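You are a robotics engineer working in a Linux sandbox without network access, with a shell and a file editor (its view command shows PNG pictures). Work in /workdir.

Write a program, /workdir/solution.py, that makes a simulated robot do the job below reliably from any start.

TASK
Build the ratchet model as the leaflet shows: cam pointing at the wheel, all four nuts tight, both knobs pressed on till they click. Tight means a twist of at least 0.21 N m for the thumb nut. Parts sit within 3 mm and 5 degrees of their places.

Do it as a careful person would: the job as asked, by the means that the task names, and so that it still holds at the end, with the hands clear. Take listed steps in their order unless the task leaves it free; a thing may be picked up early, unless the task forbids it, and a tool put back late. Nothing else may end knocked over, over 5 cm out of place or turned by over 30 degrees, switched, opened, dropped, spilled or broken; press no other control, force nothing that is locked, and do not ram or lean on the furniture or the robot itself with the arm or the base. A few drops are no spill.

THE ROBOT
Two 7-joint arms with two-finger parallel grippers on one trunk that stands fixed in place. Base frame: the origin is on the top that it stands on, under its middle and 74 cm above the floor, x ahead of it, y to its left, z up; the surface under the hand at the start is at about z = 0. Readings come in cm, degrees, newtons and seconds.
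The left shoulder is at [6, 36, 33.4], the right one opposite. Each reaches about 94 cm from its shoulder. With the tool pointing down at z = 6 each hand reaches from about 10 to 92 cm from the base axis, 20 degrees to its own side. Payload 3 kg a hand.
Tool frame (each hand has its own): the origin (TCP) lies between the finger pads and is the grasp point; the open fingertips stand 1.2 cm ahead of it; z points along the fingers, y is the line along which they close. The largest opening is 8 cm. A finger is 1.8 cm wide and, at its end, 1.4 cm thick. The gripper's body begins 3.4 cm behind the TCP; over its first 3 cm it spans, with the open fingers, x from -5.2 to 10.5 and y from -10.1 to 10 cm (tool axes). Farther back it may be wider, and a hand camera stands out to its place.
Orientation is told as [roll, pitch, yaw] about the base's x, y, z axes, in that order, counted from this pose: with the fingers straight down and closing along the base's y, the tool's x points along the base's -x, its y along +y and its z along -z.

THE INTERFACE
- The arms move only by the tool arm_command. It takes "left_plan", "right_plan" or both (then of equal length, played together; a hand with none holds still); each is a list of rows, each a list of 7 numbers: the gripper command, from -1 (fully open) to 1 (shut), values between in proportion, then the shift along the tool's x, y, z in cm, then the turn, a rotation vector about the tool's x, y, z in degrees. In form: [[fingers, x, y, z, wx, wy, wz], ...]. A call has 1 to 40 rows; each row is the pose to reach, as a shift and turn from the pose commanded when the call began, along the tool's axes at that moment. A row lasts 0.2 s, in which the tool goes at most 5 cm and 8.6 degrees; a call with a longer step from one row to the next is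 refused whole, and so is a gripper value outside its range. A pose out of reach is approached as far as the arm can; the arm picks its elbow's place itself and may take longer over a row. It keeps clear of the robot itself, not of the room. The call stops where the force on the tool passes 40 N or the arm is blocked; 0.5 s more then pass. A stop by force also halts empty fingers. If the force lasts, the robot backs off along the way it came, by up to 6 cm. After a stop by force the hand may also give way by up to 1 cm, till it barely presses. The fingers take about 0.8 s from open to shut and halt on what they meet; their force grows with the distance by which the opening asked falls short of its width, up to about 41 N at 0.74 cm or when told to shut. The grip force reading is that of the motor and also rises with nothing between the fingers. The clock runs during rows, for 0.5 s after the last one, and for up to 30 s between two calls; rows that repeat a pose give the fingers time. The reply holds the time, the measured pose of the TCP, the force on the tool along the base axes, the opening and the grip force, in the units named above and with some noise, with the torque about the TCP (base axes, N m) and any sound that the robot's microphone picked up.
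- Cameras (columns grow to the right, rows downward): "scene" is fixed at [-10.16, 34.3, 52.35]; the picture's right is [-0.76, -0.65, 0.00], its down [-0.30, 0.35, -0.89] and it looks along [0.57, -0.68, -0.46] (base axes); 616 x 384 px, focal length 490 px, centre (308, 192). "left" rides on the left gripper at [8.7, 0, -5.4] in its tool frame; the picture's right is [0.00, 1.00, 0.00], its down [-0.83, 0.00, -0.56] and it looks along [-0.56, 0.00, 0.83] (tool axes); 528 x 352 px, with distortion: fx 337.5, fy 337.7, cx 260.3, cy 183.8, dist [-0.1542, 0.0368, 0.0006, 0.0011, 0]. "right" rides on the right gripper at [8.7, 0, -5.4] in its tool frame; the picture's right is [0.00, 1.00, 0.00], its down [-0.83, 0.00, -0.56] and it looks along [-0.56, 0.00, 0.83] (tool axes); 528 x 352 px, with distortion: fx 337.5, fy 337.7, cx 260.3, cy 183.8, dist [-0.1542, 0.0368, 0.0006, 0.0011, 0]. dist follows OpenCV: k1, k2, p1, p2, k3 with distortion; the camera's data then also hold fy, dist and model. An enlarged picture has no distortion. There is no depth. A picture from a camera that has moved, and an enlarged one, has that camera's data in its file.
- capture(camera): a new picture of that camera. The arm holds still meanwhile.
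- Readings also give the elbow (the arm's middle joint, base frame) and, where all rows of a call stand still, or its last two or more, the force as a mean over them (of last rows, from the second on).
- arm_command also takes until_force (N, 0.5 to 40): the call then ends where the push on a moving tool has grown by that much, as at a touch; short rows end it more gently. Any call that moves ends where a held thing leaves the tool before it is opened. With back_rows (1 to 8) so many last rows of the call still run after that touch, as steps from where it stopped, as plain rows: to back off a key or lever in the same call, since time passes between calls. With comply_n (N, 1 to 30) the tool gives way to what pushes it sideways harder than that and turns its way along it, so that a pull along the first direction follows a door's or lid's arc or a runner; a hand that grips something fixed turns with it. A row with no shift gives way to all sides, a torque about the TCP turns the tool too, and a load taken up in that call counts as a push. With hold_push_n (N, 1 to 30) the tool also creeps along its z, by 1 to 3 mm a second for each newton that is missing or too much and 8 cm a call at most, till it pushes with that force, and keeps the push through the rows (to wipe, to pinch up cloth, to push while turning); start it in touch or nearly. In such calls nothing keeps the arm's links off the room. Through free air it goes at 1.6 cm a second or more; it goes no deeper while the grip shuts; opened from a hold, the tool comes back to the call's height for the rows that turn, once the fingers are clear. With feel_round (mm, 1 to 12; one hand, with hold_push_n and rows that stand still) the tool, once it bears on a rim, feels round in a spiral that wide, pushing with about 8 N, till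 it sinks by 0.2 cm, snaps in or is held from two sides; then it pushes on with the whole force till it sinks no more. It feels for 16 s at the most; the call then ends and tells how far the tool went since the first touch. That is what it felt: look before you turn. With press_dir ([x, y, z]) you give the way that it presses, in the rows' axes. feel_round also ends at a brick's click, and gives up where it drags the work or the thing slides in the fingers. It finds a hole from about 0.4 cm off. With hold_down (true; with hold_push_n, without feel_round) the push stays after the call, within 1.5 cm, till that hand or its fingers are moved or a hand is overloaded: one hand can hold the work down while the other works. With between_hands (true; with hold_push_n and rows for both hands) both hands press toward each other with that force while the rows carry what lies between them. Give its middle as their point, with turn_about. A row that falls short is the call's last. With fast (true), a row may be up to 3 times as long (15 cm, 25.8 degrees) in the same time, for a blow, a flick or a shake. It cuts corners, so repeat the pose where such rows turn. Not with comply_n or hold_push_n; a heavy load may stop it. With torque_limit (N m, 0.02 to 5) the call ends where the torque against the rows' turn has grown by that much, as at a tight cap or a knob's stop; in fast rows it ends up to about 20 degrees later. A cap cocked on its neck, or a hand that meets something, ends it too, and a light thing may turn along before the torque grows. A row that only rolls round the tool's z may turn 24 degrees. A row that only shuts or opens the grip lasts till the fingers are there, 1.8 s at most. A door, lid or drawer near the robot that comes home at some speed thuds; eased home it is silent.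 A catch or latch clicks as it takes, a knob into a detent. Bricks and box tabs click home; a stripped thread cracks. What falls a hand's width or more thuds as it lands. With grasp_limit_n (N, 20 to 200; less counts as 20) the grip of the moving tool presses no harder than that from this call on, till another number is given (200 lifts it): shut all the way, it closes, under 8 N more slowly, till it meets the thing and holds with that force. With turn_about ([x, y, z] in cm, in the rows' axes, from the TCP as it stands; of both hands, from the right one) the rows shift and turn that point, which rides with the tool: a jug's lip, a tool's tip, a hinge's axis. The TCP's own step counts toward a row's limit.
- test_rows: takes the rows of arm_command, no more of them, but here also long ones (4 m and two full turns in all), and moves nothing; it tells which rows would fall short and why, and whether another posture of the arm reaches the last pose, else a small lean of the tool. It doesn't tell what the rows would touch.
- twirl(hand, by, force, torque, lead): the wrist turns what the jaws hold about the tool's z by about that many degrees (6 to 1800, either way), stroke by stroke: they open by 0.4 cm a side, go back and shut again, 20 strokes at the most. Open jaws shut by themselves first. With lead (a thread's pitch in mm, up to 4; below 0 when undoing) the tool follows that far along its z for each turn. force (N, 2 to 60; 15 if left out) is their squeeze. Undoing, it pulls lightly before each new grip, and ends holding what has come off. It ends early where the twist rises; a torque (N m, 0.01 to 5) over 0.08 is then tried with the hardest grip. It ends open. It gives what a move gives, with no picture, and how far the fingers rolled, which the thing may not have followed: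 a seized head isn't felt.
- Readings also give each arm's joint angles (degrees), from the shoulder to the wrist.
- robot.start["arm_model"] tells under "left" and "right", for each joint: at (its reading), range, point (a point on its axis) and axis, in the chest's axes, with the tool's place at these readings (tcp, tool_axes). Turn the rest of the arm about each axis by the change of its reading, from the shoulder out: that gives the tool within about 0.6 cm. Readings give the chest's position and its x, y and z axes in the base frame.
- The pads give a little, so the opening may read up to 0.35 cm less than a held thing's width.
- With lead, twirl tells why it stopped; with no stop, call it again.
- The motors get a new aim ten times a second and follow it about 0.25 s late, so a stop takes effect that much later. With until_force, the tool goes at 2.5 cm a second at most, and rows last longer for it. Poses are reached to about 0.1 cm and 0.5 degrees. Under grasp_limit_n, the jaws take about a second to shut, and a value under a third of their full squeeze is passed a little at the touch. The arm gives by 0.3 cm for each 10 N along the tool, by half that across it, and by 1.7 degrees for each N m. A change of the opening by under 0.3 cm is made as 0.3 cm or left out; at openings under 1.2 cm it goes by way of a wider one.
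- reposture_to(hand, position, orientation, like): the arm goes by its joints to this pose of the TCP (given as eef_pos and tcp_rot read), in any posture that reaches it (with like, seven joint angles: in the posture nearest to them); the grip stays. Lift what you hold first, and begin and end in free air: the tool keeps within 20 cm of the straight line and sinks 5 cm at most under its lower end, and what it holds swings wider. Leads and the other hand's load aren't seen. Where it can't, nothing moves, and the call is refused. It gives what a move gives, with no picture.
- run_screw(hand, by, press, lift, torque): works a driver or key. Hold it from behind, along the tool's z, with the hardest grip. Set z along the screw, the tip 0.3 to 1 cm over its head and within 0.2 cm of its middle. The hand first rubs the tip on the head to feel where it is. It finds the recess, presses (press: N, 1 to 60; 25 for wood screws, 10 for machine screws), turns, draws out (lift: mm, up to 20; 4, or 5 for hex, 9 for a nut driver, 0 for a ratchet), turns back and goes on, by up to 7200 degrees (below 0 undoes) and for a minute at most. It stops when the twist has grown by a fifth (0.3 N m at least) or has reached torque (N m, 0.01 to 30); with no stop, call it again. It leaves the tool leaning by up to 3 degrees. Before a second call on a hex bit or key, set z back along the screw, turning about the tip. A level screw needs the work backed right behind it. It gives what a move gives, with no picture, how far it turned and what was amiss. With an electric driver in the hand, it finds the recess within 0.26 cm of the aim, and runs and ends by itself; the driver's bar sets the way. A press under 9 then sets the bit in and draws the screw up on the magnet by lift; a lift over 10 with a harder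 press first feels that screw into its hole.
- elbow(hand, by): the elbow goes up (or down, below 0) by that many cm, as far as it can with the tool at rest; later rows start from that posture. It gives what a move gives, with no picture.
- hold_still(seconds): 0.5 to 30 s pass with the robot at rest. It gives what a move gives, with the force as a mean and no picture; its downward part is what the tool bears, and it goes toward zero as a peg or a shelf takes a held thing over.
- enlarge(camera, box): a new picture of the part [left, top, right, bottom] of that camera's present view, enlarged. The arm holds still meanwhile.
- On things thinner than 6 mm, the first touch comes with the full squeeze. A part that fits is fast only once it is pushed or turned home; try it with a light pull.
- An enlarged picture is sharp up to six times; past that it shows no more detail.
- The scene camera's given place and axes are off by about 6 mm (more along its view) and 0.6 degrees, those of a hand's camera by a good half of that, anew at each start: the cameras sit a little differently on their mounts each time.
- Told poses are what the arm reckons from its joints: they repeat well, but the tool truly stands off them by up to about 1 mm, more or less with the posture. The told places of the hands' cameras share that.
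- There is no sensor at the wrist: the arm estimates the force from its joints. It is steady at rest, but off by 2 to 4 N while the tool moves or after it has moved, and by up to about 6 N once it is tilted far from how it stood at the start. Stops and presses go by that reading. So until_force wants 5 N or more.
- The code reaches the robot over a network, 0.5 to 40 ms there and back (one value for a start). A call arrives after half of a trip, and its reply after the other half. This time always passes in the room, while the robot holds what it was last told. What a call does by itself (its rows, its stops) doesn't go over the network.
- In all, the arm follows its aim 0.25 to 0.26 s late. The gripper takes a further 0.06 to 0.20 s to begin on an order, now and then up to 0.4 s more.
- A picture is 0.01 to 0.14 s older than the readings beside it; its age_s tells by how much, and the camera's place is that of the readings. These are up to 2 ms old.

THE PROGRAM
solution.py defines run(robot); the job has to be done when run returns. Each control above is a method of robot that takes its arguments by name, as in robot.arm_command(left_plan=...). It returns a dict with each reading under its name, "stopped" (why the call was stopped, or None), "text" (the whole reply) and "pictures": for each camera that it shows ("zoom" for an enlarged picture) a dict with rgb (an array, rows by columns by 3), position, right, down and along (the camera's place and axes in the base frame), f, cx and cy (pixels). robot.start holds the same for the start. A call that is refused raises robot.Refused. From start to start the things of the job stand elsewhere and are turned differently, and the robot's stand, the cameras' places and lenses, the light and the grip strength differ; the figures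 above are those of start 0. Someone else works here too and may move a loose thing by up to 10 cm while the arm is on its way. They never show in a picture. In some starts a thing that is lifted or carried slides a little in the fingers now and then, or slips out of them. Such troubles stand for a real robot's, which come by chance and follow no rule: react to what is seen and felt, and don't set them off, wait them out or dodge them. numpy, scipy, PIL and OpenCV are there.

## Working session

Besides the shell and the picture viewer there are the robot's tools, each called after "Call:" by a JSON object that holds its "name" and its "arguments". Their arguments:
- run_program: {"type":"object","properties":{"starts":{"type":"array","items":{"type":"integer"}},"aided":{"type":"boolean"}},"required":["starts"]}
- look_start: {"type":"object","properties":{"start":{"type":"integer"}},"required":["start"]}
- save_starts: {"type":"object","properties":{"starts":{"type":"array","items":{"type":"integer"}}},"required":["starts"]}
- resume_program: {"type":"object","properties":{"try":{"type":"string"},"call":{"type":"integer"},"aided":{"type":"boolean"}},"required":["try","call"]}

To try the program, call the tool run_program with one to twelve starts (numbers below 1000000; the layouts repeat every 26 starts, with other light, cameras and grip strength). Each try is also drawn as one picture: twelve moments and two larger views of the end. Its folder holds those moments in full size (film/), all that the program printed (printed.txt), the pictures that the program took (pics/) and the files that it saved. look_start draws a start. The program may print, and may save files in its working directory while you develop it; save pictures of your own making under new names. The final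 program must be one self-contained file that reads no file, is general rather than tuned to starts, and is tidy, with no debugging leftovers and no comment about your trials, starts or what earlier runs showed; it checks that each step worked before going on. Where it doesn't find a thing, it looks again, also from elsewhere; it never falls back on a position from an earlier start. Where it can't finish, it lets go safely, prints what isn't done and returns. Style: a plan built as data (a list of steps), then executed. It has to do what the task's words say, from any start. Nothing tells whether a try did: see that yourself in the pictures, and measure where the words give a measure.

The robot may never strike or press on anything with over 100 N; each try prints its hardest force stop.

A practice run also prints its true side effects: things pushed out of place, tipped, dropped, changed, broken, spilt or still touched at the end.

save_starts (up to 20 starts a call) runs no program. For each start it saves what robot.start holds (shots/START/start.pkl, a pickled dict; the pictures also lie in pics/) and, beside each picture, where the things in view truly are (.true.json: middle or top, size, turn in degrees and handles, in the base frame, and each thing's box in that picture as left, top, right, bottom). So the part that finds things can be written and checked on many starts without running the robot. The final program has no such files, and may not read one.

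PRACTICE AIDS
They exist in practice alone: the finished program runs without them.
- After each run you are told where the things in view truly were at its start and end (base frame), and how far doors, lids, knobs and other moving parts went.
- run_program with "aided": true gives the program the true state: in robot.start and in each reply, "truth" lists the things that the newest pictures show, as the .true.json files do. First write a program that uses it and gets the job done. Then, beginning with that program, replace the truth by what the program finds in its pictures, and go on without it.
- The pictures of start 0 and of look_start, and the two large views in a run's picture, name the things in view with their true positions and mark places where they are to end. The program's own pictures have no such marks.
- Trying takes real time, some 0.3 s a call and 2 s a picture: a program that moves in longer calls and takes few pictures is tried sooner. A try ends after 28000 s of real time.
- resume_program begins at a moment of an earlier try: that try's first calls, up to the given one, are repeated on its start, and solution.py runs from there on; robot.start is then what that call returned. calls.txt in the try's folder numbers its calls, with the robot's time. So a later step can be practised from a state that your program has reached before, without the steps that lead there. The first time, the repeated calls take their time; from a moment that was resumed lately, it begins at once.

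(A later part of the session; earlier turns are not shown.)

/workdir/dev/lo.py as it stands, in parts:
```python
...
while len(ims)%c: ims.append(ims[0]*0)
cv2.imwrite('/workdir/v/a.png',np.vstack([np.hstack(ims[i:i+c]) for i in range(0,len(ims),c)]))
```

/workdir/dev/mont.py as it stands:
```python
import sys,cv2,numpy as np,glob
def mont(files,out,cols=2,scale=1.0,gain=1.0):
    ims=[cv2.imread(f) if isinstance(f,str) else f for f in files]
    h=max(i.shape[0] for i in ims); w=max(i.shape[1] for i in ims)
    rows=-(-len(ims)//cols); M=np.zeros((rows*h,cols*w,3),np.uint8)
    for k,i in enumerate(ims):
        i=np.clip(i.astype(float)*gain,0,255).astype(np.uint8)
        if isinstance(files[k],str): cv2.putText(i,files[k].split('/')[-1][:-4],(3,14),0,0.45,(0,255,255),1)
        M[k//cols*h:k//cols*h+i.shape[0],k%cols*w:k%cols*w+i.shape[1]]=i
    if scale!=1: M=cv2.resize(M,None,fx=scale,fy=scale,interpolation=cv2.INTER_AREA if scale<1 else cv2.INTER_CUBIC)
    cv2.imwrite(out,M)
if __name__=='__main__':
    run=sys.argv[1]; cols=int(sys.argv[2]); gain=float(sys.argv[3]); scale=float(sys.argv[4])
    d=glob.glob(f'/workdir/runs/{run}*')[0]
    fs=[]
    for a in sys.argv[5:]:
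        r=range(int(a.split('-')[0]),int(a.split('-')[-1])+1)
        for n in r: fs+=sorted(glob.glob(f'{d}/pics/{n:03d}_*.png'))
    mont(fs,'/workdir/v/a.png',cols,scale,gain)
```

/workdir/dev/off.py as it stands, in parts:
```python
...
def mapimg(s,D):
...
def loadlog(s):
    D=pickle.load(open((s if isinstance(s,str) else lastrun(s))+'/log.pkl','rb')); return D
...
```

Call:
{"name": "run_program", "arguments": {"starts": [0,1,2,3,4,5,6,7,8,9,10,11]}}

```text
start 0: the program ran to its end; ended at 73 s after 126 calls; force stops 0; side effects: none; picture: runs/039_start0/film.png
truly, at the start (base frame, cm): ratchet model base middle [33.4, -42.2, 3.7], turned -89.0 degrees; wide bronze bush middle [19.8, -37.3, 0.5], turned -49.0 degrees; toothed ratchet wheel middle [27.8, -16.1, 2.5], turned 102.0 degrees; green model pawl middle [27.2, -77.3, 1.1], turned 55.0 degrees; red model pawl middle [33.8, -71.2, 1.1], turned -111.0 degrees; yellow selector cam middle [12.8, -13.1, 2.9], turned -138.0 degrees; black spring block middle [55.3, -72.3, 1.1], turned 177.0 degrees; black spring block middle [47.4, -42.3, 1.1], turned 41.0 degrees; cover spacer middle [22.4, -54.4, 1.9], turned 57.0 degrees; cover spacer middle [63.8, -71.9, 1.9], turned -97.0 degrees; cover spacer middle [11.2, -66.9, 1.9], turned 141.0 degrees; cover spacer middle [22.0, -73.1, 1.9], turned 87.0 degrees; clear model cover middle [42.5, -17.0, 1.2], turned -90.0 degrees; thumb nut middle [29.7, -57.6, 0.8], turned 49.0 degrees; thumb nut middle [42.6, -64.1, 0.8], turned -23.0 degrees; thumb nut middle [33.8, -63.1, 0.8], turned -111.0 degrees
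truly, at the end (base frame, cm): ratchet model base middle [33.4, -42.2, 3.7], turned -89.0 degrees; wide bronze bush middle [19.8, -37.3, 0.5], turned -49.0 degrees; toothed ratchet wheel middle [27.8, -16.1, 2.5], turned 102.0 degrees; green model pawl middle [27.2, -77.3, 1.1], turned 55.0 degrees; red model pawl middle [33.8, -71.2, 1.1], turned -111.0 degrees; yellow selector cam middle [12.8, -13.1, 2.9], turned -138.0 degrees; black spring block middle [55.3, -72.3, 1.1], turned 177.0 degrees; black spring block middle [47.4, -42.3, 1.1], turned 41.0 degrees; cover spacer middle [22.4, -54.4, 1.9], turned 57.0 degrees; cover spacer middle [11.2, -66.9, 1.9], turned 141.0 degrees; cover spacer middle [22.0, -73.1, 1.9], turned 87.0 degrees; clear model cover middle [42.5, -17.0, 1.2], turned -90.0 degrees; thumb nut middle [29.7, -57.6, 0.8], turned 49.0 degrees; thumb nut middle [42.6, -64.1, 0.8], turned -23.0 degrees; thumb nut middle [33.8, -63.1, 0.8], turned -111.0 degrees; thumb nut middle [43.2, -78.5, 0.8], turned -104.0 degrees
missing ['cover'] [-0.08 -0.43  0.13 -0.19 -0.23 -0.16]
88s 21.2

start 1: the program ran to its end; ended at 68 s after 112 calls; force stops 0; side effects: none; picture: runs/039_start1/film.png
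truly, at the start (base frame, cm): ratchet model base middle [26.9, -39.1, 3.7], turned -13.0 degrees; wide bronze bush middle [17.1, -7.4, 0.5], turned 21.0 degrees; toothed ratchet wheel middle [20.2, -21.3, 2.5], turned -66.0 degrees; green model pawl middle [40.4, -70.6, 1.1], turned -73.0 degrees; red model pawl middle [26.5, -59.3, 1.1], turned 6.0 degrees; yellow selector cam middle [24.7, -5.3, 2.9], turned -147.0 degrees; black spring block middle [29.8, -71.7, 1.1], turned 155.0 degrees; cover spacer middle [44.9, -60.1, 1.9], turned -53.0 degrees; cover spacer middle [38.7, -80.4, 1.9], turned -79.0 degrees; cover spacer middle [40.7, -59.5, 1.9], turned -35.0 degrees; cover spacer middle [45.9, -77.0, 1.9], turned 61.0 degrees; clear model cover middle [39.6, -12.6, 1.2], turned -71.0 degrees; thumb nut middle [41.6, -53.2, 0.8], turned -100.0 degrees; thumb nut middle [34.9, -55.8, 0.8], turned 79.0 degrees; thumb nut middle [34.8, -63.5, 0.8], turned -102.0 degrees; thumb nut middle [24.6, -70.9, 0.8], turned -88.0 degrees
truly, at the end (base frame, cm): ratchet model base middle [26.9, -39.1, 3.7], turned -13.0 degrees; wide bronze bush middle [17.1, -7.4, 0.5], turned 21.0 degrees; toothed ratchet wheel middle [20.2, -21.3, 2.5], turned -66.0 degrees; green model pawl middle [40.4, -70.6, 1.1], turned -73.0 degrees; red model pawl middle [26.5, -59.3, 1.1], turned 6.0 degrees; yellow selector cam middle [24.7, -5.3, 2.9], turned -147.0 degrees; black spring block middle [11.4, -60.2, 1.1], turned -42.0 degrees; black spring block middle [29.8, -71.7, 1.1], turned 155.0 degrees; cover spacer middle [38.7, -80.4, 1.9], turned -79.0 degrees; cover spacer middle [40.7, -59.5, 1.9], turned -35.0 degrees; clear model cover middle [39.6, -12.6, 1.2], turned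 -71.0 degrees; thumb nut middle [41.6, -53.2, 0.8], turned -100.0 degrees; thumb nut middle [34.9, -55.8, 0.8], turned 79.0 degrees; thumb nut middle [34.8, -63.5, 0.8], turned -102.0 degrees; thumb nut middle [24.6, -70.9, 0.8], turned -88.0 degrees; big purple knob middle [43.0, -30.8, 1.6], turned 21.0 degrees
missing [] [ 0.35  0.54 -0.05  0.02  0.1  -0.07]
81s 21.1

start 2: the program ran to its end; ended at 64 s after 109 calls; force stops 0; side effects: none; picture: runs/039_start2/film.png
truly, at the start (base frame, cm): ratchet model base middle [22.5, -36.0, 3.7], turned 83.0 degrees; wide bronze bush middle [27.8, -18.7, 0.5], turned 30.0 degrees; toothed ratchet wheel middle [16.4, -11.6, 2.5], turned 52.0 degrees; green model pawl middle [56.8, -65.0, 1.1], turned 47.0 degrees; red model pawl middle [36.5, -45.9, 1.1], turned -133.0 degrees; yellow selector cam middle [25.9, -6.3, 2.9], turned 65.0 degrees; black spring block middle [44.9, -43.7, 1.1], turned 135.0 degrees; cover spacer middle [45.3, -70.4, 1.9], turned 12.0 degrees; cover spacer middle [29.4, -58.3, 1.9], turned -65.0 degrees; cover spacer middle [65.3, -63.2, 1.9], turned 17.0 degrees; clear model cover middle [42.3, -5.2, 1.2], turned -96.0 degrees; thumb nut middle [38.3, -33.2, 0.8], turned 87.0 degrees; thumb nut middle [39.0, -53.5, 0.8], turned -110.0 degrees; thumb nut middle [34.6, -61.7, 0.8], turned -4.0 degrees; big purple knob middle [35.9, -26.8, 1.6], turned 83.0 degrees; small yellow knob middle [47.7, -32.6, 1.1], turned 116.0 degrees
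truly, at the end (base frame, cm): ratchet model base middle [22.5, -36.0, 3.7], turned 83.0 degrees; wide bronze bush middle [27.8, -18.7, 0.5], turned 30.0 degrees; toothed ratchet wheel middle [16.4, -11.6, 2.5], turned 52.0 degrees; red model pawl middle [36.5, -45.9, 1.1], turned -133.0 degrees; yellow selector cam middle [25.9, -6.3, 2.9], turned 65.0 degrees; black spring block middle [44.9, -43.7, 1.1], turned 135.0 degrees; black spring block middle [20.7, -58.0, 1.1], turned 62.0 degrees; cover spacer middle [45.3, -70.4, 1.9], turned 12.0 degrees; cover spacer middle [16.3, -50.3, 1.9], turned -62.0 degrees; cover spacer middle [29.4, -58.3, 1.9], turned -65.0 degrees; clear model cover middle [42.3, -5.2, 1.2], turned -96.0 degrees; thumb nut middle [38.3, -33.2, 0.8], turned 87.0 degrees; thumb nut middle [34.6, -61.7, 0.8], turned -4.0 degrees; thumb nut middle [15.6, -58.1, 0.8], turned 69.0 degrees; big purple knob middle [35.9, -26.8, 1.6], turned 83.0 degrees; small yellow knob middle [47.7, -32.6, 1.1], turned 116.0 degrees
missing [] [ 0.18  0.22 -0.06 -0.26  0.09 -0.15]
80s 30.0

start 3: the program ran to its end; ended at 62 s after 106 calls; force stops 0; side effects: none; picture: runs/039_start3/film.png
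truly, at the start (base frame, cm): ratchet model base middle [20.2, -15.2, 3.7], turned 79.0 degrees; wide bronze bush middle [16.4, 7.9, 0.5], turned -19.0 degrees; toothed ratchet wheel middle [24.5, 4.6, 2.5], turned -82.0 degrees; green model pawl middle [18.3, -44.6, 1.1], turned 122.0 degrees; red model pawl middle [32.4, -59.4, 1.1], turned 23.0 degrees; yellow selector cam middle [26.8, 14.3, 2.9], turned -147.0 degrees; black spring block middle [50.5, -47.8, 1.1], turned 176.0 degrees; cover spacer middle [24.5, -33.4, 1.9], turned 79.0 degrees; cover spacer middle [37.4, -24.4, 1.9], turned 142.0 degrees; cover spacer middle [35.7, -35.2, 1.9], turned -161.0 degrees; cover spacer middle [43.1, -25.5, 1.9], turned 43.0 degrees; clear model cover middle [40.0, -1.6, 1.2], turned -93.0 degrees; thumb nut middle [43.5, -30.5, 0.8], turned -13.0 degrees; thumb nut middle [43.7, -39.3, 0.8], turned -18.0 degrees; thumb nut middle [26.8, -52.1, 0.8], turned -127.0 degrees; thumb nut middle [39.8, -53.1, 0.8], turned -118.0 degrees
truly, at the end (base frame, cm): ratchet model base middle [20.2, -15.2, 3.7], turned 79.0 degrees; wide bronze bush middle [16.4, 7.9, 0.5], turned -19.0 degrees; toothed ratchet wheel middle [24.5, 4.6, 2.5], turned -82.0 degrees; green model pawl middle [18.3, -44.6, 1.1], turned 122.0 degrees; red model pawl middle [32.4, -59.4, 1.1], turned 23.0 degrees; yellow selector cam middle [26.8, 14.3, 2.9], turned -147.0 degrees; black spring block middle [12.0, -47.0, 1.1], turned 112.0 degrees; black spring block middle [50.5, -47.8, 1.1], turned 176.0 degrees; cover spacer middle [24.5, -33.4, 1.9], turned 79.0 degrees; cover spacer middle [37.4, -24.4, 1.9], turned 142.0 degrees; cover spacer middle [35.7, -35.2, 1.9], turned -161.0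 degrees; cover spacer middle [43.1, -25.5, 1.9], turned 43.0 degrees; clear model cover middle [40.0, -1.6, 1.2], turned -93.0 degrees; thumb nut middle [43.5, -30.5, 0.8], turned -13.0 degrees; thumb nut middle [43.7, -39.3, 0.8], turned -18.0 degrees; thumb nut middle [26.8, -52.1, 0.8], turned -127.0 degrees
missing [] [-0.05 -0.04 -0.08 -0.21 -0.17 -0.21]
81s 35.0

start 4: the program ran to its end; ended at 67 s after 102 calls; force stops 0; side effects: none; picture: runs/039_start4/film.png
truly, at the start (base frame, cm): ratchet model base middle [32.5, -52.0, 3.7], turned -90.0 degrees; wide bronze bush middle [20.2, -50.5, 0.5], turned -37.0 degrees; toothed ratchet wheel middle [26.4, -29.3, 2.5], turned -162.0 degrees; green model pawl middle [14.0, -56.1, 1.1], turned -18.0 degrees; red model pawl middle [17.2, -67.0, 1.1], turned -139.0 degrees; yellow selector cam middle [24.9, -17.5, 2.9], turned 125.0 degrees; black spring block middle [30.6, -78.5, 1.1], turned 15.0 degrees; black spring block middle [16.1, -74.2, 1.1], turned -32.0 degrees; cover spacer middle [36.7, -65.3, 1.9], turned -30.0 degrees; cover spacer middle [17.3, -80.8, 1.9], turned -102.0 degrees; cover spacer middle [46.3, -65.7, 1.9], turned -147.0 degrees; cover spacer middle [25.3, -69.6, 1.9], turned -145.0 degrees; clear model cover middle [42.0, -23.5, 1.2], turned -89.0 degrees; thumb nut middle [39.6, -70.8, 0.8], turned -134.0 degrees; thumb nut middle [52.4, -76.5, 0.8], turned -79.0 degrees; thumb nut middle [46.6, -70.8, 0.8], turned 132.0 degrees
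truly, at the end (base frame, cm): ratchet model base middle [32.5, -52.0, 3.7], turned -90.0 degrees; wide bronze bush middle [20.2, -50.5, 0.5], turned -37.0 degrees; green model pawl middle [14.0, -56.1, 1.1], turned -18.0 degrees; red model pawl middle [17.2, -67.0, 1.1], turned -139.0 degrees; black spring block middle [30.6, -78.5, 1.1], turned 15.0 degrees; black spring block middle [16.1, -74.2, 1.1], turned -32.0 degrees; cover spacer middle [36.7, -65.3, 1.9], turned -30.0 degrees; cover spacer middle [17.3, -80.8, 1.9], turned -102.0 degrees; cover spacer middle [46.3, -65.7, 1.9], turned -147.0 degrees; cover spacer middle [25.3, -69.6, 1.9], turned -145.0 degrees; clear model cover middle [42.0, -23.5, 1.2], turned -89.0 degrees; thumb nut middle [39.6, -70.8, 0.8], turned -134.0 degrees; thumb nut middle [46.6, -70.8, 0.8], turned 132.0 degrees; thumb nut middle [38.3, -76.7, 0.8], turned -8.0 degrees; small yellow knob middle [48.8, -53.3, 1.1], turned -95.0 degrees; model leaflet middle [62.4, -52.0, 13.3], turned -90.0 degrees
missing [] [-0.26 -0.22  0.05  0.02 -0.32 -0.11]
74s 34.2

start 5: the program ran to its end; ended at 66 s after 103 calls; force stops 0; side effects: none; picture: runs/039_start5/film.png
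truly, at the start (base frame, cm): ratchet model base middle [19.7, -15.9, 3.7], turned -173.0 degrees; wide bronze bush middle [8.7, 0.5, 0.5], turned 148.0 degrees; toothed ratchet wheel middle [19.4, 1.4, 2.5], turned 130.0 degrees; green model pawl middle [42.5, -15.9, 1.1], turned 175.0 degrees; red model pawl middle [28.1, -43.1, 1.1], turned 41.0 degrees; yellow selector cam middle [29.6, 4.9, 2.9], turned -69.0 degrees; black spring block middle [47.2, -30.1, 1.1], turned -46.0 degrees; black spring block middle [51.5, -45.1, 1.1], turned 101.0 degrees; cover spacer middle [19.5, -27.4, 1.9], turned -64.0 degrees; cover spacer middle [39.6, -46.7, 1.9], turned 59.0 degrees; cover spacer middle [37.2, -9.5, 1.9], turned -109.0 degrees; cover spacer middle [34.4, -35.6, 1.9], turned -15.0 degrees; clear model cover middle [42.7, 14.7, 1.2], turned -89.0 degrees; thumb nut middle [31.3, -30.8, 0.8], turned 89.0 degrees; thumb nut middle [41.2, -33.1, 0.8], turned 139.0 degrees; thumb nut middle [22.9, -32.8, 0.8], turned -138.0 degrees
truly, at the end (base frame, cm): ratchet model base middle [19.7, -15.9, 3.7], turned -173.0 degrees; wide bronze bush middle [8.7, 0.5, 0.5], turned 148.0 degrees; toothed ratchet wheel middle [19.4, 1.4, 2.5], turned 130.0 degrees; green model pawl middle [42.5, -15.9, 1.1], turned 175.0 degrees; red model pawl middle [28.1, -43.1, 1.1], turned 41.0 degrees; yellow selector cam middle [29.6, 4.9, 2.9], turned -69.0 degrees; black spring block middle [47.2, -30.1, 1.1], turned -46.0 degrees; black spring block middle [51.5, -45.1, 1.1], turned 101.0 degrees; cover spacer middle [19.5, -27.4, 1.9], turned -64.0 degrees; cover spacer middle [39.6, -46.7, 1.9], turned 59.0 degrees; cover spacer middle [37.2, -9.5, 1.9], turned -109.0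 degrees; cover spacer middle [34.4, -35.6, 1.9], turned -15.0 degrees; clear model cover middle [42.7, 14.7, 1.2], turned -89.0 degrees; thumb nut middle [31.3, -30.8, 0.8], turned 89.0 degrees; thumb nut middle [41.2, -33.1, 0.8], turned 139.0 degrees; thumb nut middle [22.9, -32.8, 0.8], turned -138.0 degrees
missing [] [ 0.02  0.17  0.   -0.08  0.04 -0.1 ]
78s 18.3

start 6: the program ran to its end; ended at 67 s after 117 calls; force stops 0; side effects: none; picture: runs/039_start6/film.png
truly, at the start (base frame, cm): ratchet model base middle [30.6, -32.1, 3.7], turned -89.0 degrees; wide bronze bush middle [13.6, -18.0, 0.5], turned 12.0 degrees; toothed ratchet wheel middle [26.0, -2.5, 2.5], turned -85.0 degrees; yellow selector cam middle [15.4, 3.0, 2.9], turned 174.0 degrees; black spring block middle [12.5, -25.6, 1.1], turned -33.0 degrees; black spring block middle [44.8, -54.1, 1.1], turned -91.0 degrees; cover spacer middle [49.3, -40.1, 1.9], turned -38.0 degrees; cover spacer middle [37.0, -52.3, 1.9], turned 155.0 degrees; cover spacer middle [46.5, -48.6, 1.9], turned -125.0 degrees; clear model cover middle [41.5, -5.8, 1.2], turned -93.0 degrees; thumb nut middle [28.6, -46.3, 0.8], turned -105.0 degrees; thumb nut middle [35.8, -47.6, 0.8], turned -137.0 degrees; thumb nut middle [38.9, -60.6, 0.8], turned 134.0 degrees; thumb nut middle [45.6, -66.4, 0.8], turned -56.0 degrees; big purple knob middle [47.8, -29.1, 1.6], turned 131.0 degrees; small yellow knob middle [43.7, -40.3, 1.1], turned 113.0 degrees
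truly, at the end (base frame, cm): ratchet model base middle [30.6, -32.1, 3.7], turned -89.0 degrees; wide bronze bush middle [13.6, -18.0, 0.5], turned 12.0 degrees; toothed ratchet wheel middle [26.0, -2.5, 2.5], turned -85.0 degrees; green model pawl middle [21.7, -48.4, 1.1], turned -63.0 degrees; red model pawl middle [18.5, -71.2, 1.1], turned 82.0 degrees; yellow selector cam middle [15.4, 3.0, 2.9], turned 174.0 degrees; black spring block middle [12.5, -25.6, 1.1], turned -33.0 degrees; black spring block middle [44.8, -54.1, 1.1], turned -91.0 degrees; cover spacer middle [49.3, -40.1, 1.9], turned -38.0 degrees; cover spacer middle [37.0, -52.3, 1.9], turned 155.0 degrees; cover spacer middle [46.5, -48.6, 1.9], turned -125.0 degrees; cover spacer middle [14.9, -50.2, 1.9], turned -30.0 degrees; clear model cover middle [41.5, -5.8, 1.2], turned -93.0 degrees; thumb nut middle [28.6, -46.3, 0.8], turned -105.0 degrees; thumb nut middle [35.8, -47.6, 0.8], turned -137.0 degrees; thumb nut middle [38.9, -60.6, 0.8], turned 134.0 degrees
missing ['red pawl'] [ 0.07  0.2   0.28  0.12 -0.08  0.12]
91s 29.1

start 7: the program ran to its end; ended at 66 s after 98 calls; force stops 0; side effects: none; picture: runs/039_start7/film.png
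truly, at the start (base frame, cm): ratchet model base middle [30.5, -10.0, 3.7], turned -91.0 degrees; wide bronze bush middle [20.0, -26.0, 0.5], turned 1.0 degrees; toothed ratchet wheel middle [18.9, 9.6, 2.5], turned -116.0 degrees; green model pawl middle [32.1, -34.5, 1.1], turned -17.0 degrees; red model pawl middle [49.4, -37.2, 1.1], turned -95.0 degrees; yellow selector cam middle [27.6, 26.4, 2.9], turned -44.0 degrees; black spring block middle [17.6, -3.6, 1.1], turned -136.0 degrees; black spring block middle [11.6, -15.3, 1.1], turned 71.0 degrees; cover spacer middle [39.8, -40.1, 1.9], turned -46.0 degrees; cover spacer middle [42.2, -20.1, 1.9], turned -131.0 degrees; cover spacer middle [43.3, -9.1, 1.9], turned -157.0 degrees; cover spacer middle [26.8, -25.6, 1.9], turned -16.0 degrees; clear model cover middle [43.0, 14.5, 1.2], turned -94.0 degrees; thumb nut middle [43.9, -30.0, 0.8], turned -27.0 degrees; thumb nut middle [24.8, -34.6, 0.8], turned -146.0 degrees; thumb nut middle [36.3, -27.6, 0.8], turned 66.0 degrees
truly, at the end (base frame, cm): ratchet model base middle [30.5, -10.0, 3.7], turned -91.0 degrees; wide bronze bush middle [20.0, -26.0, 0.5], turned 1.0 degrees; toothed ratchet wheel middle [18.9, 9.6, 2.5], turned -116.0 degrees; green model pawl middle [32.1, -34.5, 1.1], turned -17.0 degrees; red model pawl middle [49.4, -37.2, 1.1], turned -95.0 degrees; yellow selector cam middle [27.6, 26.4, 2.9], turned -44.0 degrees; black spring block middle [17.6, -3.6, 1.1], turned -136.0 degrees; black spring block middle [11.6, -15.3, 1.1], turned 71.0 degrees; cover spacer middle [39.8, -40.1, 1.9], turned -46.0 degrees; cover spacer middle [42.2, -20.1, 1.9], turned -131.0 degrees; cover spacer middle [43.3, -9.1, 1.9], turned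 -157.0 degrees; cover spacer middle [26.8, -25.6, 1.9], turned -16.0 degrees; clear model cover middle [43.0, 14.5, 1.2], turned -94.0 degrees; thumb nut middle [43.9, -30.0, 0.8], turned -27.0 degrees; thumb nut middle [24.8, -34.6, 0.8], turned -146.0 degrees; thumb nut middle [36.3, -27.6, 0.8], turned 66.0 degrees
missing [] [-0.01 -0.02  0.05 -0.18 -0.21 -0.07]
79s 22.2

start 8: the program ran to its end; ended at 67 s after 98 calls; force stops 0; side effects: none; picture: runs/039_start8/film.png
truly, at the start (base frame, cm): ratchet model base middle [32.9, -9.8, 3.7], turned -86.0 degrees; toothed ratchet wheel middle [26.4, 10.9, 2.5], turned 77.0 degrees; green model pawl middle [19.6, -1.1, 1.1], turned -166.0 degrees; red model pawl middle [29.0, -36.9, 1.1], turned 89.0 degrees; black spring block middle [19.0, -23.0, 1.1], turned -9.0 degrees; black spring block middle [21.6, -37.4, 1.1], turned -100.0 degrees; cover spacer middle [58.9, -42.5, 1.9], turned 153.0 degrees; cover spacer middle [48.0, -43.5, 1.9], turned -60.0 degrees; cover spacer middle [56.8, -48.5, 1.9], turned 101.0 degrees; cover spacer middle [36.9, -26.0, 1.9], turned -52.0 degrees; clear model cover middle [41.2, 14.5, 1.2], turned -94.0 degrees; thumb nut middle [46.6, -17.4, 0.8], turned -130.0 degrees; thumb nut middle [30.4, -26.5, 0.8], turned 165.0 degrees; thumb nut middle [34.6, -35.9, 0.8], turned -41.0 degrees; thumb nut middle [35.6, -48.6, 0.8], turned -152.0 degrees; big purple knob middle [45.9, -8.9, 1.6], turned -52.0 degrees
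truly, at the end (base frame, cm): ratchet model base middle [32.9, -9.8, 3.7], turned -86.0 degrees; red model pawl middle [29.0, -36.9, 1.1], turned 89.0 degrees; black spring block middle [19.0, -23.0, 1.1], turned -9.0 degrees; black spring block middle [21.6, -37.4, 1.1], turned -100.0 degrees; cover spacer middle [58.9, -42.5, 1.9], turned 153.0 degrees; cover spacer middle [48.0, -43.5, 1.9], turned -60.0 degrees; cover spacer middle [36.9, -26.0, 1.9], turned -52.0 degrees; clear model cover middle [41.2, 14.5, 1.2], turned -94.0 degrees; thumb nut middle [46.6, -17.4, 0.8], turned -130.0 degrees; thumb nut middle [30.4, -26.5, 0.8], turned 165.0 degrees; thumb nut middle [34.6, -35.9, 0.8], turned -41.0 degrees; thumb nut middle [35.6, -48.6, 0.8], turned -152.0 degrees; big purple knob middle [45.9, -8.9, 1.6], turned -52.0 degrees; small yellow knob middle [46.0, -24.8, 1.1], turned 142.0 degrees; model leaflet middle [61.3, -11.2, 13.3], turned -89.0 degrees
missing [] [-0.3   0.36  0.07  0.11  0.04  0.07]
77s 32.0

start 9: the program ran to its end; ended at 67 s after 96 calls; force stops 0; side effects: none; picture: runs/039_start9/film.png
truly, at the start (base frame, cm): ratchet model base middle [27.1, -20.8, 3.7], turned 173.0 degrees; wide bronze bush middle [13.6, 5.0, 0.5], turned -83.0 degrees; toothed ratchet wheel middle [6.9, -10.5, 2.5], turned 9.0 degrees; green model pawl middle [26.0, -35.0, 1.1], turned 83.0 degrees; red model pawl middle [28.0, -47.9, 1.1], turned -117.0 degrees; yellow selector cam middle [22.6, 5.2, 2.9], turned 34.0 degrees; black spring block middle [43.3, -47.7, 1.1], turned 134.0 degrees; cover spacer middle [41.1, -55.2, 1.9], turned 2.0 degrees; cover spacer middle [52.6, -60.1, 1.9], turned 110.0 degrees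; cover spacer middle [42.1, -40.3, 1.9], turned 157.0 degrees; clear model cover middle [39.5, 4.9, 1.2], turned -100.0 degrees; thumb nut middle [31.1, -35.0, 0.8], turned -24.0 degrees; thumb nut middle [40.7, -35.3, 0.8], turned 171.0 degrees; thumb nut middle [37.3, -41.8, 0.8], turned 113.0 degrees; thumb nut middle [37.6, -49.2, 0.8], turned 31.0 degrees; big purple knob middle [47.9, -12.4, 1.6], turned -96.0 degrees
truly, at the end (base frame, cm): ratchet model base middle [27.1, -20.8, 3.7], turned 173.0 degrees; wide bronze bush middle [13.6, 5.0, 0.5], turned -83.0 degrees; toothed ratchet wheel middle [6.9, -10.5, 2.5], turned 9.0 degrees; green model pawl middle [26.0, -35.0, 1.1], turned 83.0 degrees; red model pawl middle [28.0, -47.9, 1.1], turned -117.0 degrees; yellow selector cam middle [22.6, 5.2, 2.9], turned 34.0 degrees; black spring block middle [17.4, -43.2, 1.1], turned -93.0 degrees; black spring block middle [43.3, -47.7, 1.1], turned 134.0 degrees; cover spacer middle [15.2, -52.0, 1.9], turned -67.0 degrees; cover spacer middle [41.1, -55.2, 1.9], turned 2.0 degrees; cover spacer middle [52.6, -60.1, 1.9], turned 110.0 degrees; cover spacer middle [42.1, -40.3, 1.9], turned 157.0 degrees; clear model cover middle [39.5, 4.9, 1.2], turned -100.0 degrees; thumb nut middle [31.1, -35.0, 0.8], turned -24.0 degrees; thumb nut middle [40.7, -35.3, 0.8], turned 171.0 degrees; thumb nut middle [37.3, -41.8, 0.8], turned 113.0 degrees
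missing [] [-0.29 -0.31 -0.11 -0.18  0.07  0.22]
78s 20.4

start 10: the program ran to its end; ended at 67 s after 97 calls; force stops 0; side effects: none; picture: runs/039_start10/film.png
truly, at the start (base frame, cm): ratchet model base middle [22.4, -16.1, 3.7], turned 77.0 degrees; wide bronze bush middle [24.4, 0.3, 0.5], turned 171.0 degrees; toothed ratchet wheel middle [20.5, 8.9, 2.5], turned 114.0 degrees; green model pawl middle [27.4, -42.8, 1.1], turned 7.0 degrees; red model pawl middle [22.9, -37.1, 1.1], turned -164.0 degrees; black spring block middle [15.3, -44.3, 1.1], turned -3.0 degrees; black spring block middle [49.7, -40.6, 1.1], turned -147.0 degrees; cover spacer middle [47.5, -4.8, 1.9], turned 37.0 degrees; cover spacer middle [31.6, 2.0, 1.9], turned -172.0 degrees; cover spacer middle [39.4, -15.7, 1.9], turned -42.0 degrees; cover spacer middle [41.4, -39.2, 1.9], turned -135.0 degrees; clear model cover middle [42.5, 13.0, 1.2], turned -90.0 degrees; thumb nut middle [32.5, -31.6, 0.8], turned -81.0 degrees; thumb nut middle [45.8, -31.2, 0.8], turned -87.0 degrees; thumb nut middle [35.9, -40.9, 0.8], turned -83.0 degrees; thumb nut middle [27.9, -48.1, 0.8], turned 51.0 degrees
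truly, at the end (base frame, cm): ratchet model base middle [22.4, -16.1, 3.7], turned 77.0 degrees; wide bronze bush middle [24.4, 0.3, 0.5], turned 171.0 degrees; toothed ratchet wheel middle [20.5, 8.9, 2.5], turned 114.0 degrees; green model pawl middle [27.4, -42.8, 1.1], turned 7.0 degrees; red model pawl middle [22.9, -37.1, 1.1], turned -164.0 degrees; black spring block middle [15.3, -44.3, 1.1], turned -3.0 degrees; black spring block middle [49.7, -40.6, 1.1], turned -147.0 degrees; cover spacer middle [47.5, -4.8, 1.9], turned 37.0 degrees; cover spacer middle [31.6, 2.0, 1.9], turned -172.0 degrees; cover spacer middle [39.4, -15.7, 1.9], turned -42.0 degrees; cover spacer middle [41.4, -39.2, 1.9], turned -135.0 degrees; clear model cover middle [42.5, 13.0, 1.2], turned -90.0 degrees; thumb nut middle [32.5, -31.6, 0.8], turned -81.0 degrees; thumb nut middle [45.8, -31.2, 0.8], turned -87.0 degrees; thumb nut middle [35.9, -40.9, 0.8], turned -83.0 degrees; thumb nut middle [27.9, -48.1, 0.8], turned 51.0 degrees
missing ['cover'] [-0.1   0.15  0.01 -0.19 -0.02 -0.03]
79s 21.1

start 11: the program ran to its end; ended at 66 s after 99 calls; force stops 0; side effects: none; picture: runs/039_start11/film.png
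truly, at the start (base frame, cm): ratchet model base middle [32.5, -17.0, 3.7], turned -90.0 degrees; wide bronze bush middle [18.1, -31.5, 0.5], turned -69.0 degrees; toothed ratchet wheel middle [16.4, -8.5, 2.5], turned -53.0 degrees; green model pawl middle [18.9, -48.9, 1.1], turned 111.0 degrees; red model pawl middle [35.7, -45.9, 1.1], turned 12.0 degrees; yellow selector cam middle [14.5, 15.2, 2.9], turned -45.0 degrees; black spring block middle [34.3, -53.0, 1.1], turned -86.0 degrees; black spring block middle [18.5, -26.1, 1.1], turned -112.0 degrees; cover spacer middle [14.2, -19.8, 1.9], turned 128.0 degrees; cover spacer middle [23.3, -37.4, 1.9], turned 91.0 degrees; cover spacer middle [43.6, -21.6, 1.9], turned -67.0 degrees; cover spacer middle [25.9, -44.4, 1.9], turned -167.0 degrees; clear model cover middle [36.4, 8.8, 1.2], turned -92.0 degrees; thumb nut middle [30.0, -34.7, 0.8], turned -118.0 degrees; thumb nut middle [47.4, -40.4, 0.8], turned -60.0 degrees; thumb nut middle [37.4, -37.0, 0.8], turned -110.0 degrees
truly, at the end (base frame, cm): ratchet model base middle [32.5, -17.0, 3.7], turned -90.0 degrees; wide bronze bush middle [18.1, -31.5, 0.5], turned -69.0 degrees; toothed ratchet wheel middle [16.4, -8.5, 2.5], turned -53.0 degrees; green model pawl middle [18.9, -48.9, 1.1], turned 111.0 degrees; red model pawl middle [35.7, -45.9, 1.1], turned 12.0 degrees; yellow selector cam middle [14.5, 15.2, 2.9], turned -45.0 degrees; black spring block middle [34.3, -53.0, 1.1], turned -86.0 degrees; black spring block middle [18.5, -26.1, 1.1], turned -112.0 degrees; cover spacer middle [14.2, -19.8, 1.9], turned 128.0 degrees; cover spacer middle [23.3, -37.4, 1.9], turned 91.0 degrees; cover spacer middle [43.6, -21.6, 1.9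], turned -67.0 degrees; cover spacer middle [25.9, -44.4, 1.9], turned -167.0 degrees; thumb nut middle [30.0, -34.7, 0.8], turned -118.0 degrees; thumb nut middle [47.4, -40.4, 0.8], turned -60.0 degrees; thumb nut middle [37.4, -37.0, 0.8], turned -110.0 degrees; big purple knob middle [45.5, -8.7, 1.6], turned -160.0 degrees
missing ['cam'] [-0.13  0.26  0.09 -0.16  0.03 -0.01]
76s 19.7
```

```bash
cd /workdir; cat > dev/maps.py <<'EOF'
from off import *
ss=[int(a) for a in sys.argv[1:]]
ims=[]
for s in ss:
    im=mapimg(s,loadlog(s))[20:,20:]; cv2.putText(im,str(s),(5,20),0,.7,(0,255,255),2); ims.append(im)
rows=[np.hstack(ims[i:i+3]+[ims[0]*0]*(3-len(ims[i:i+3]))) for i in range(0,len(ims),3)]
cv2.imwrite('/workdir/v/a.png',np.vstack(rows))
EOF
cd dev && python3 maps.py 0 1 4 5 6 7 9 10 11
```

```text
(no output)
```

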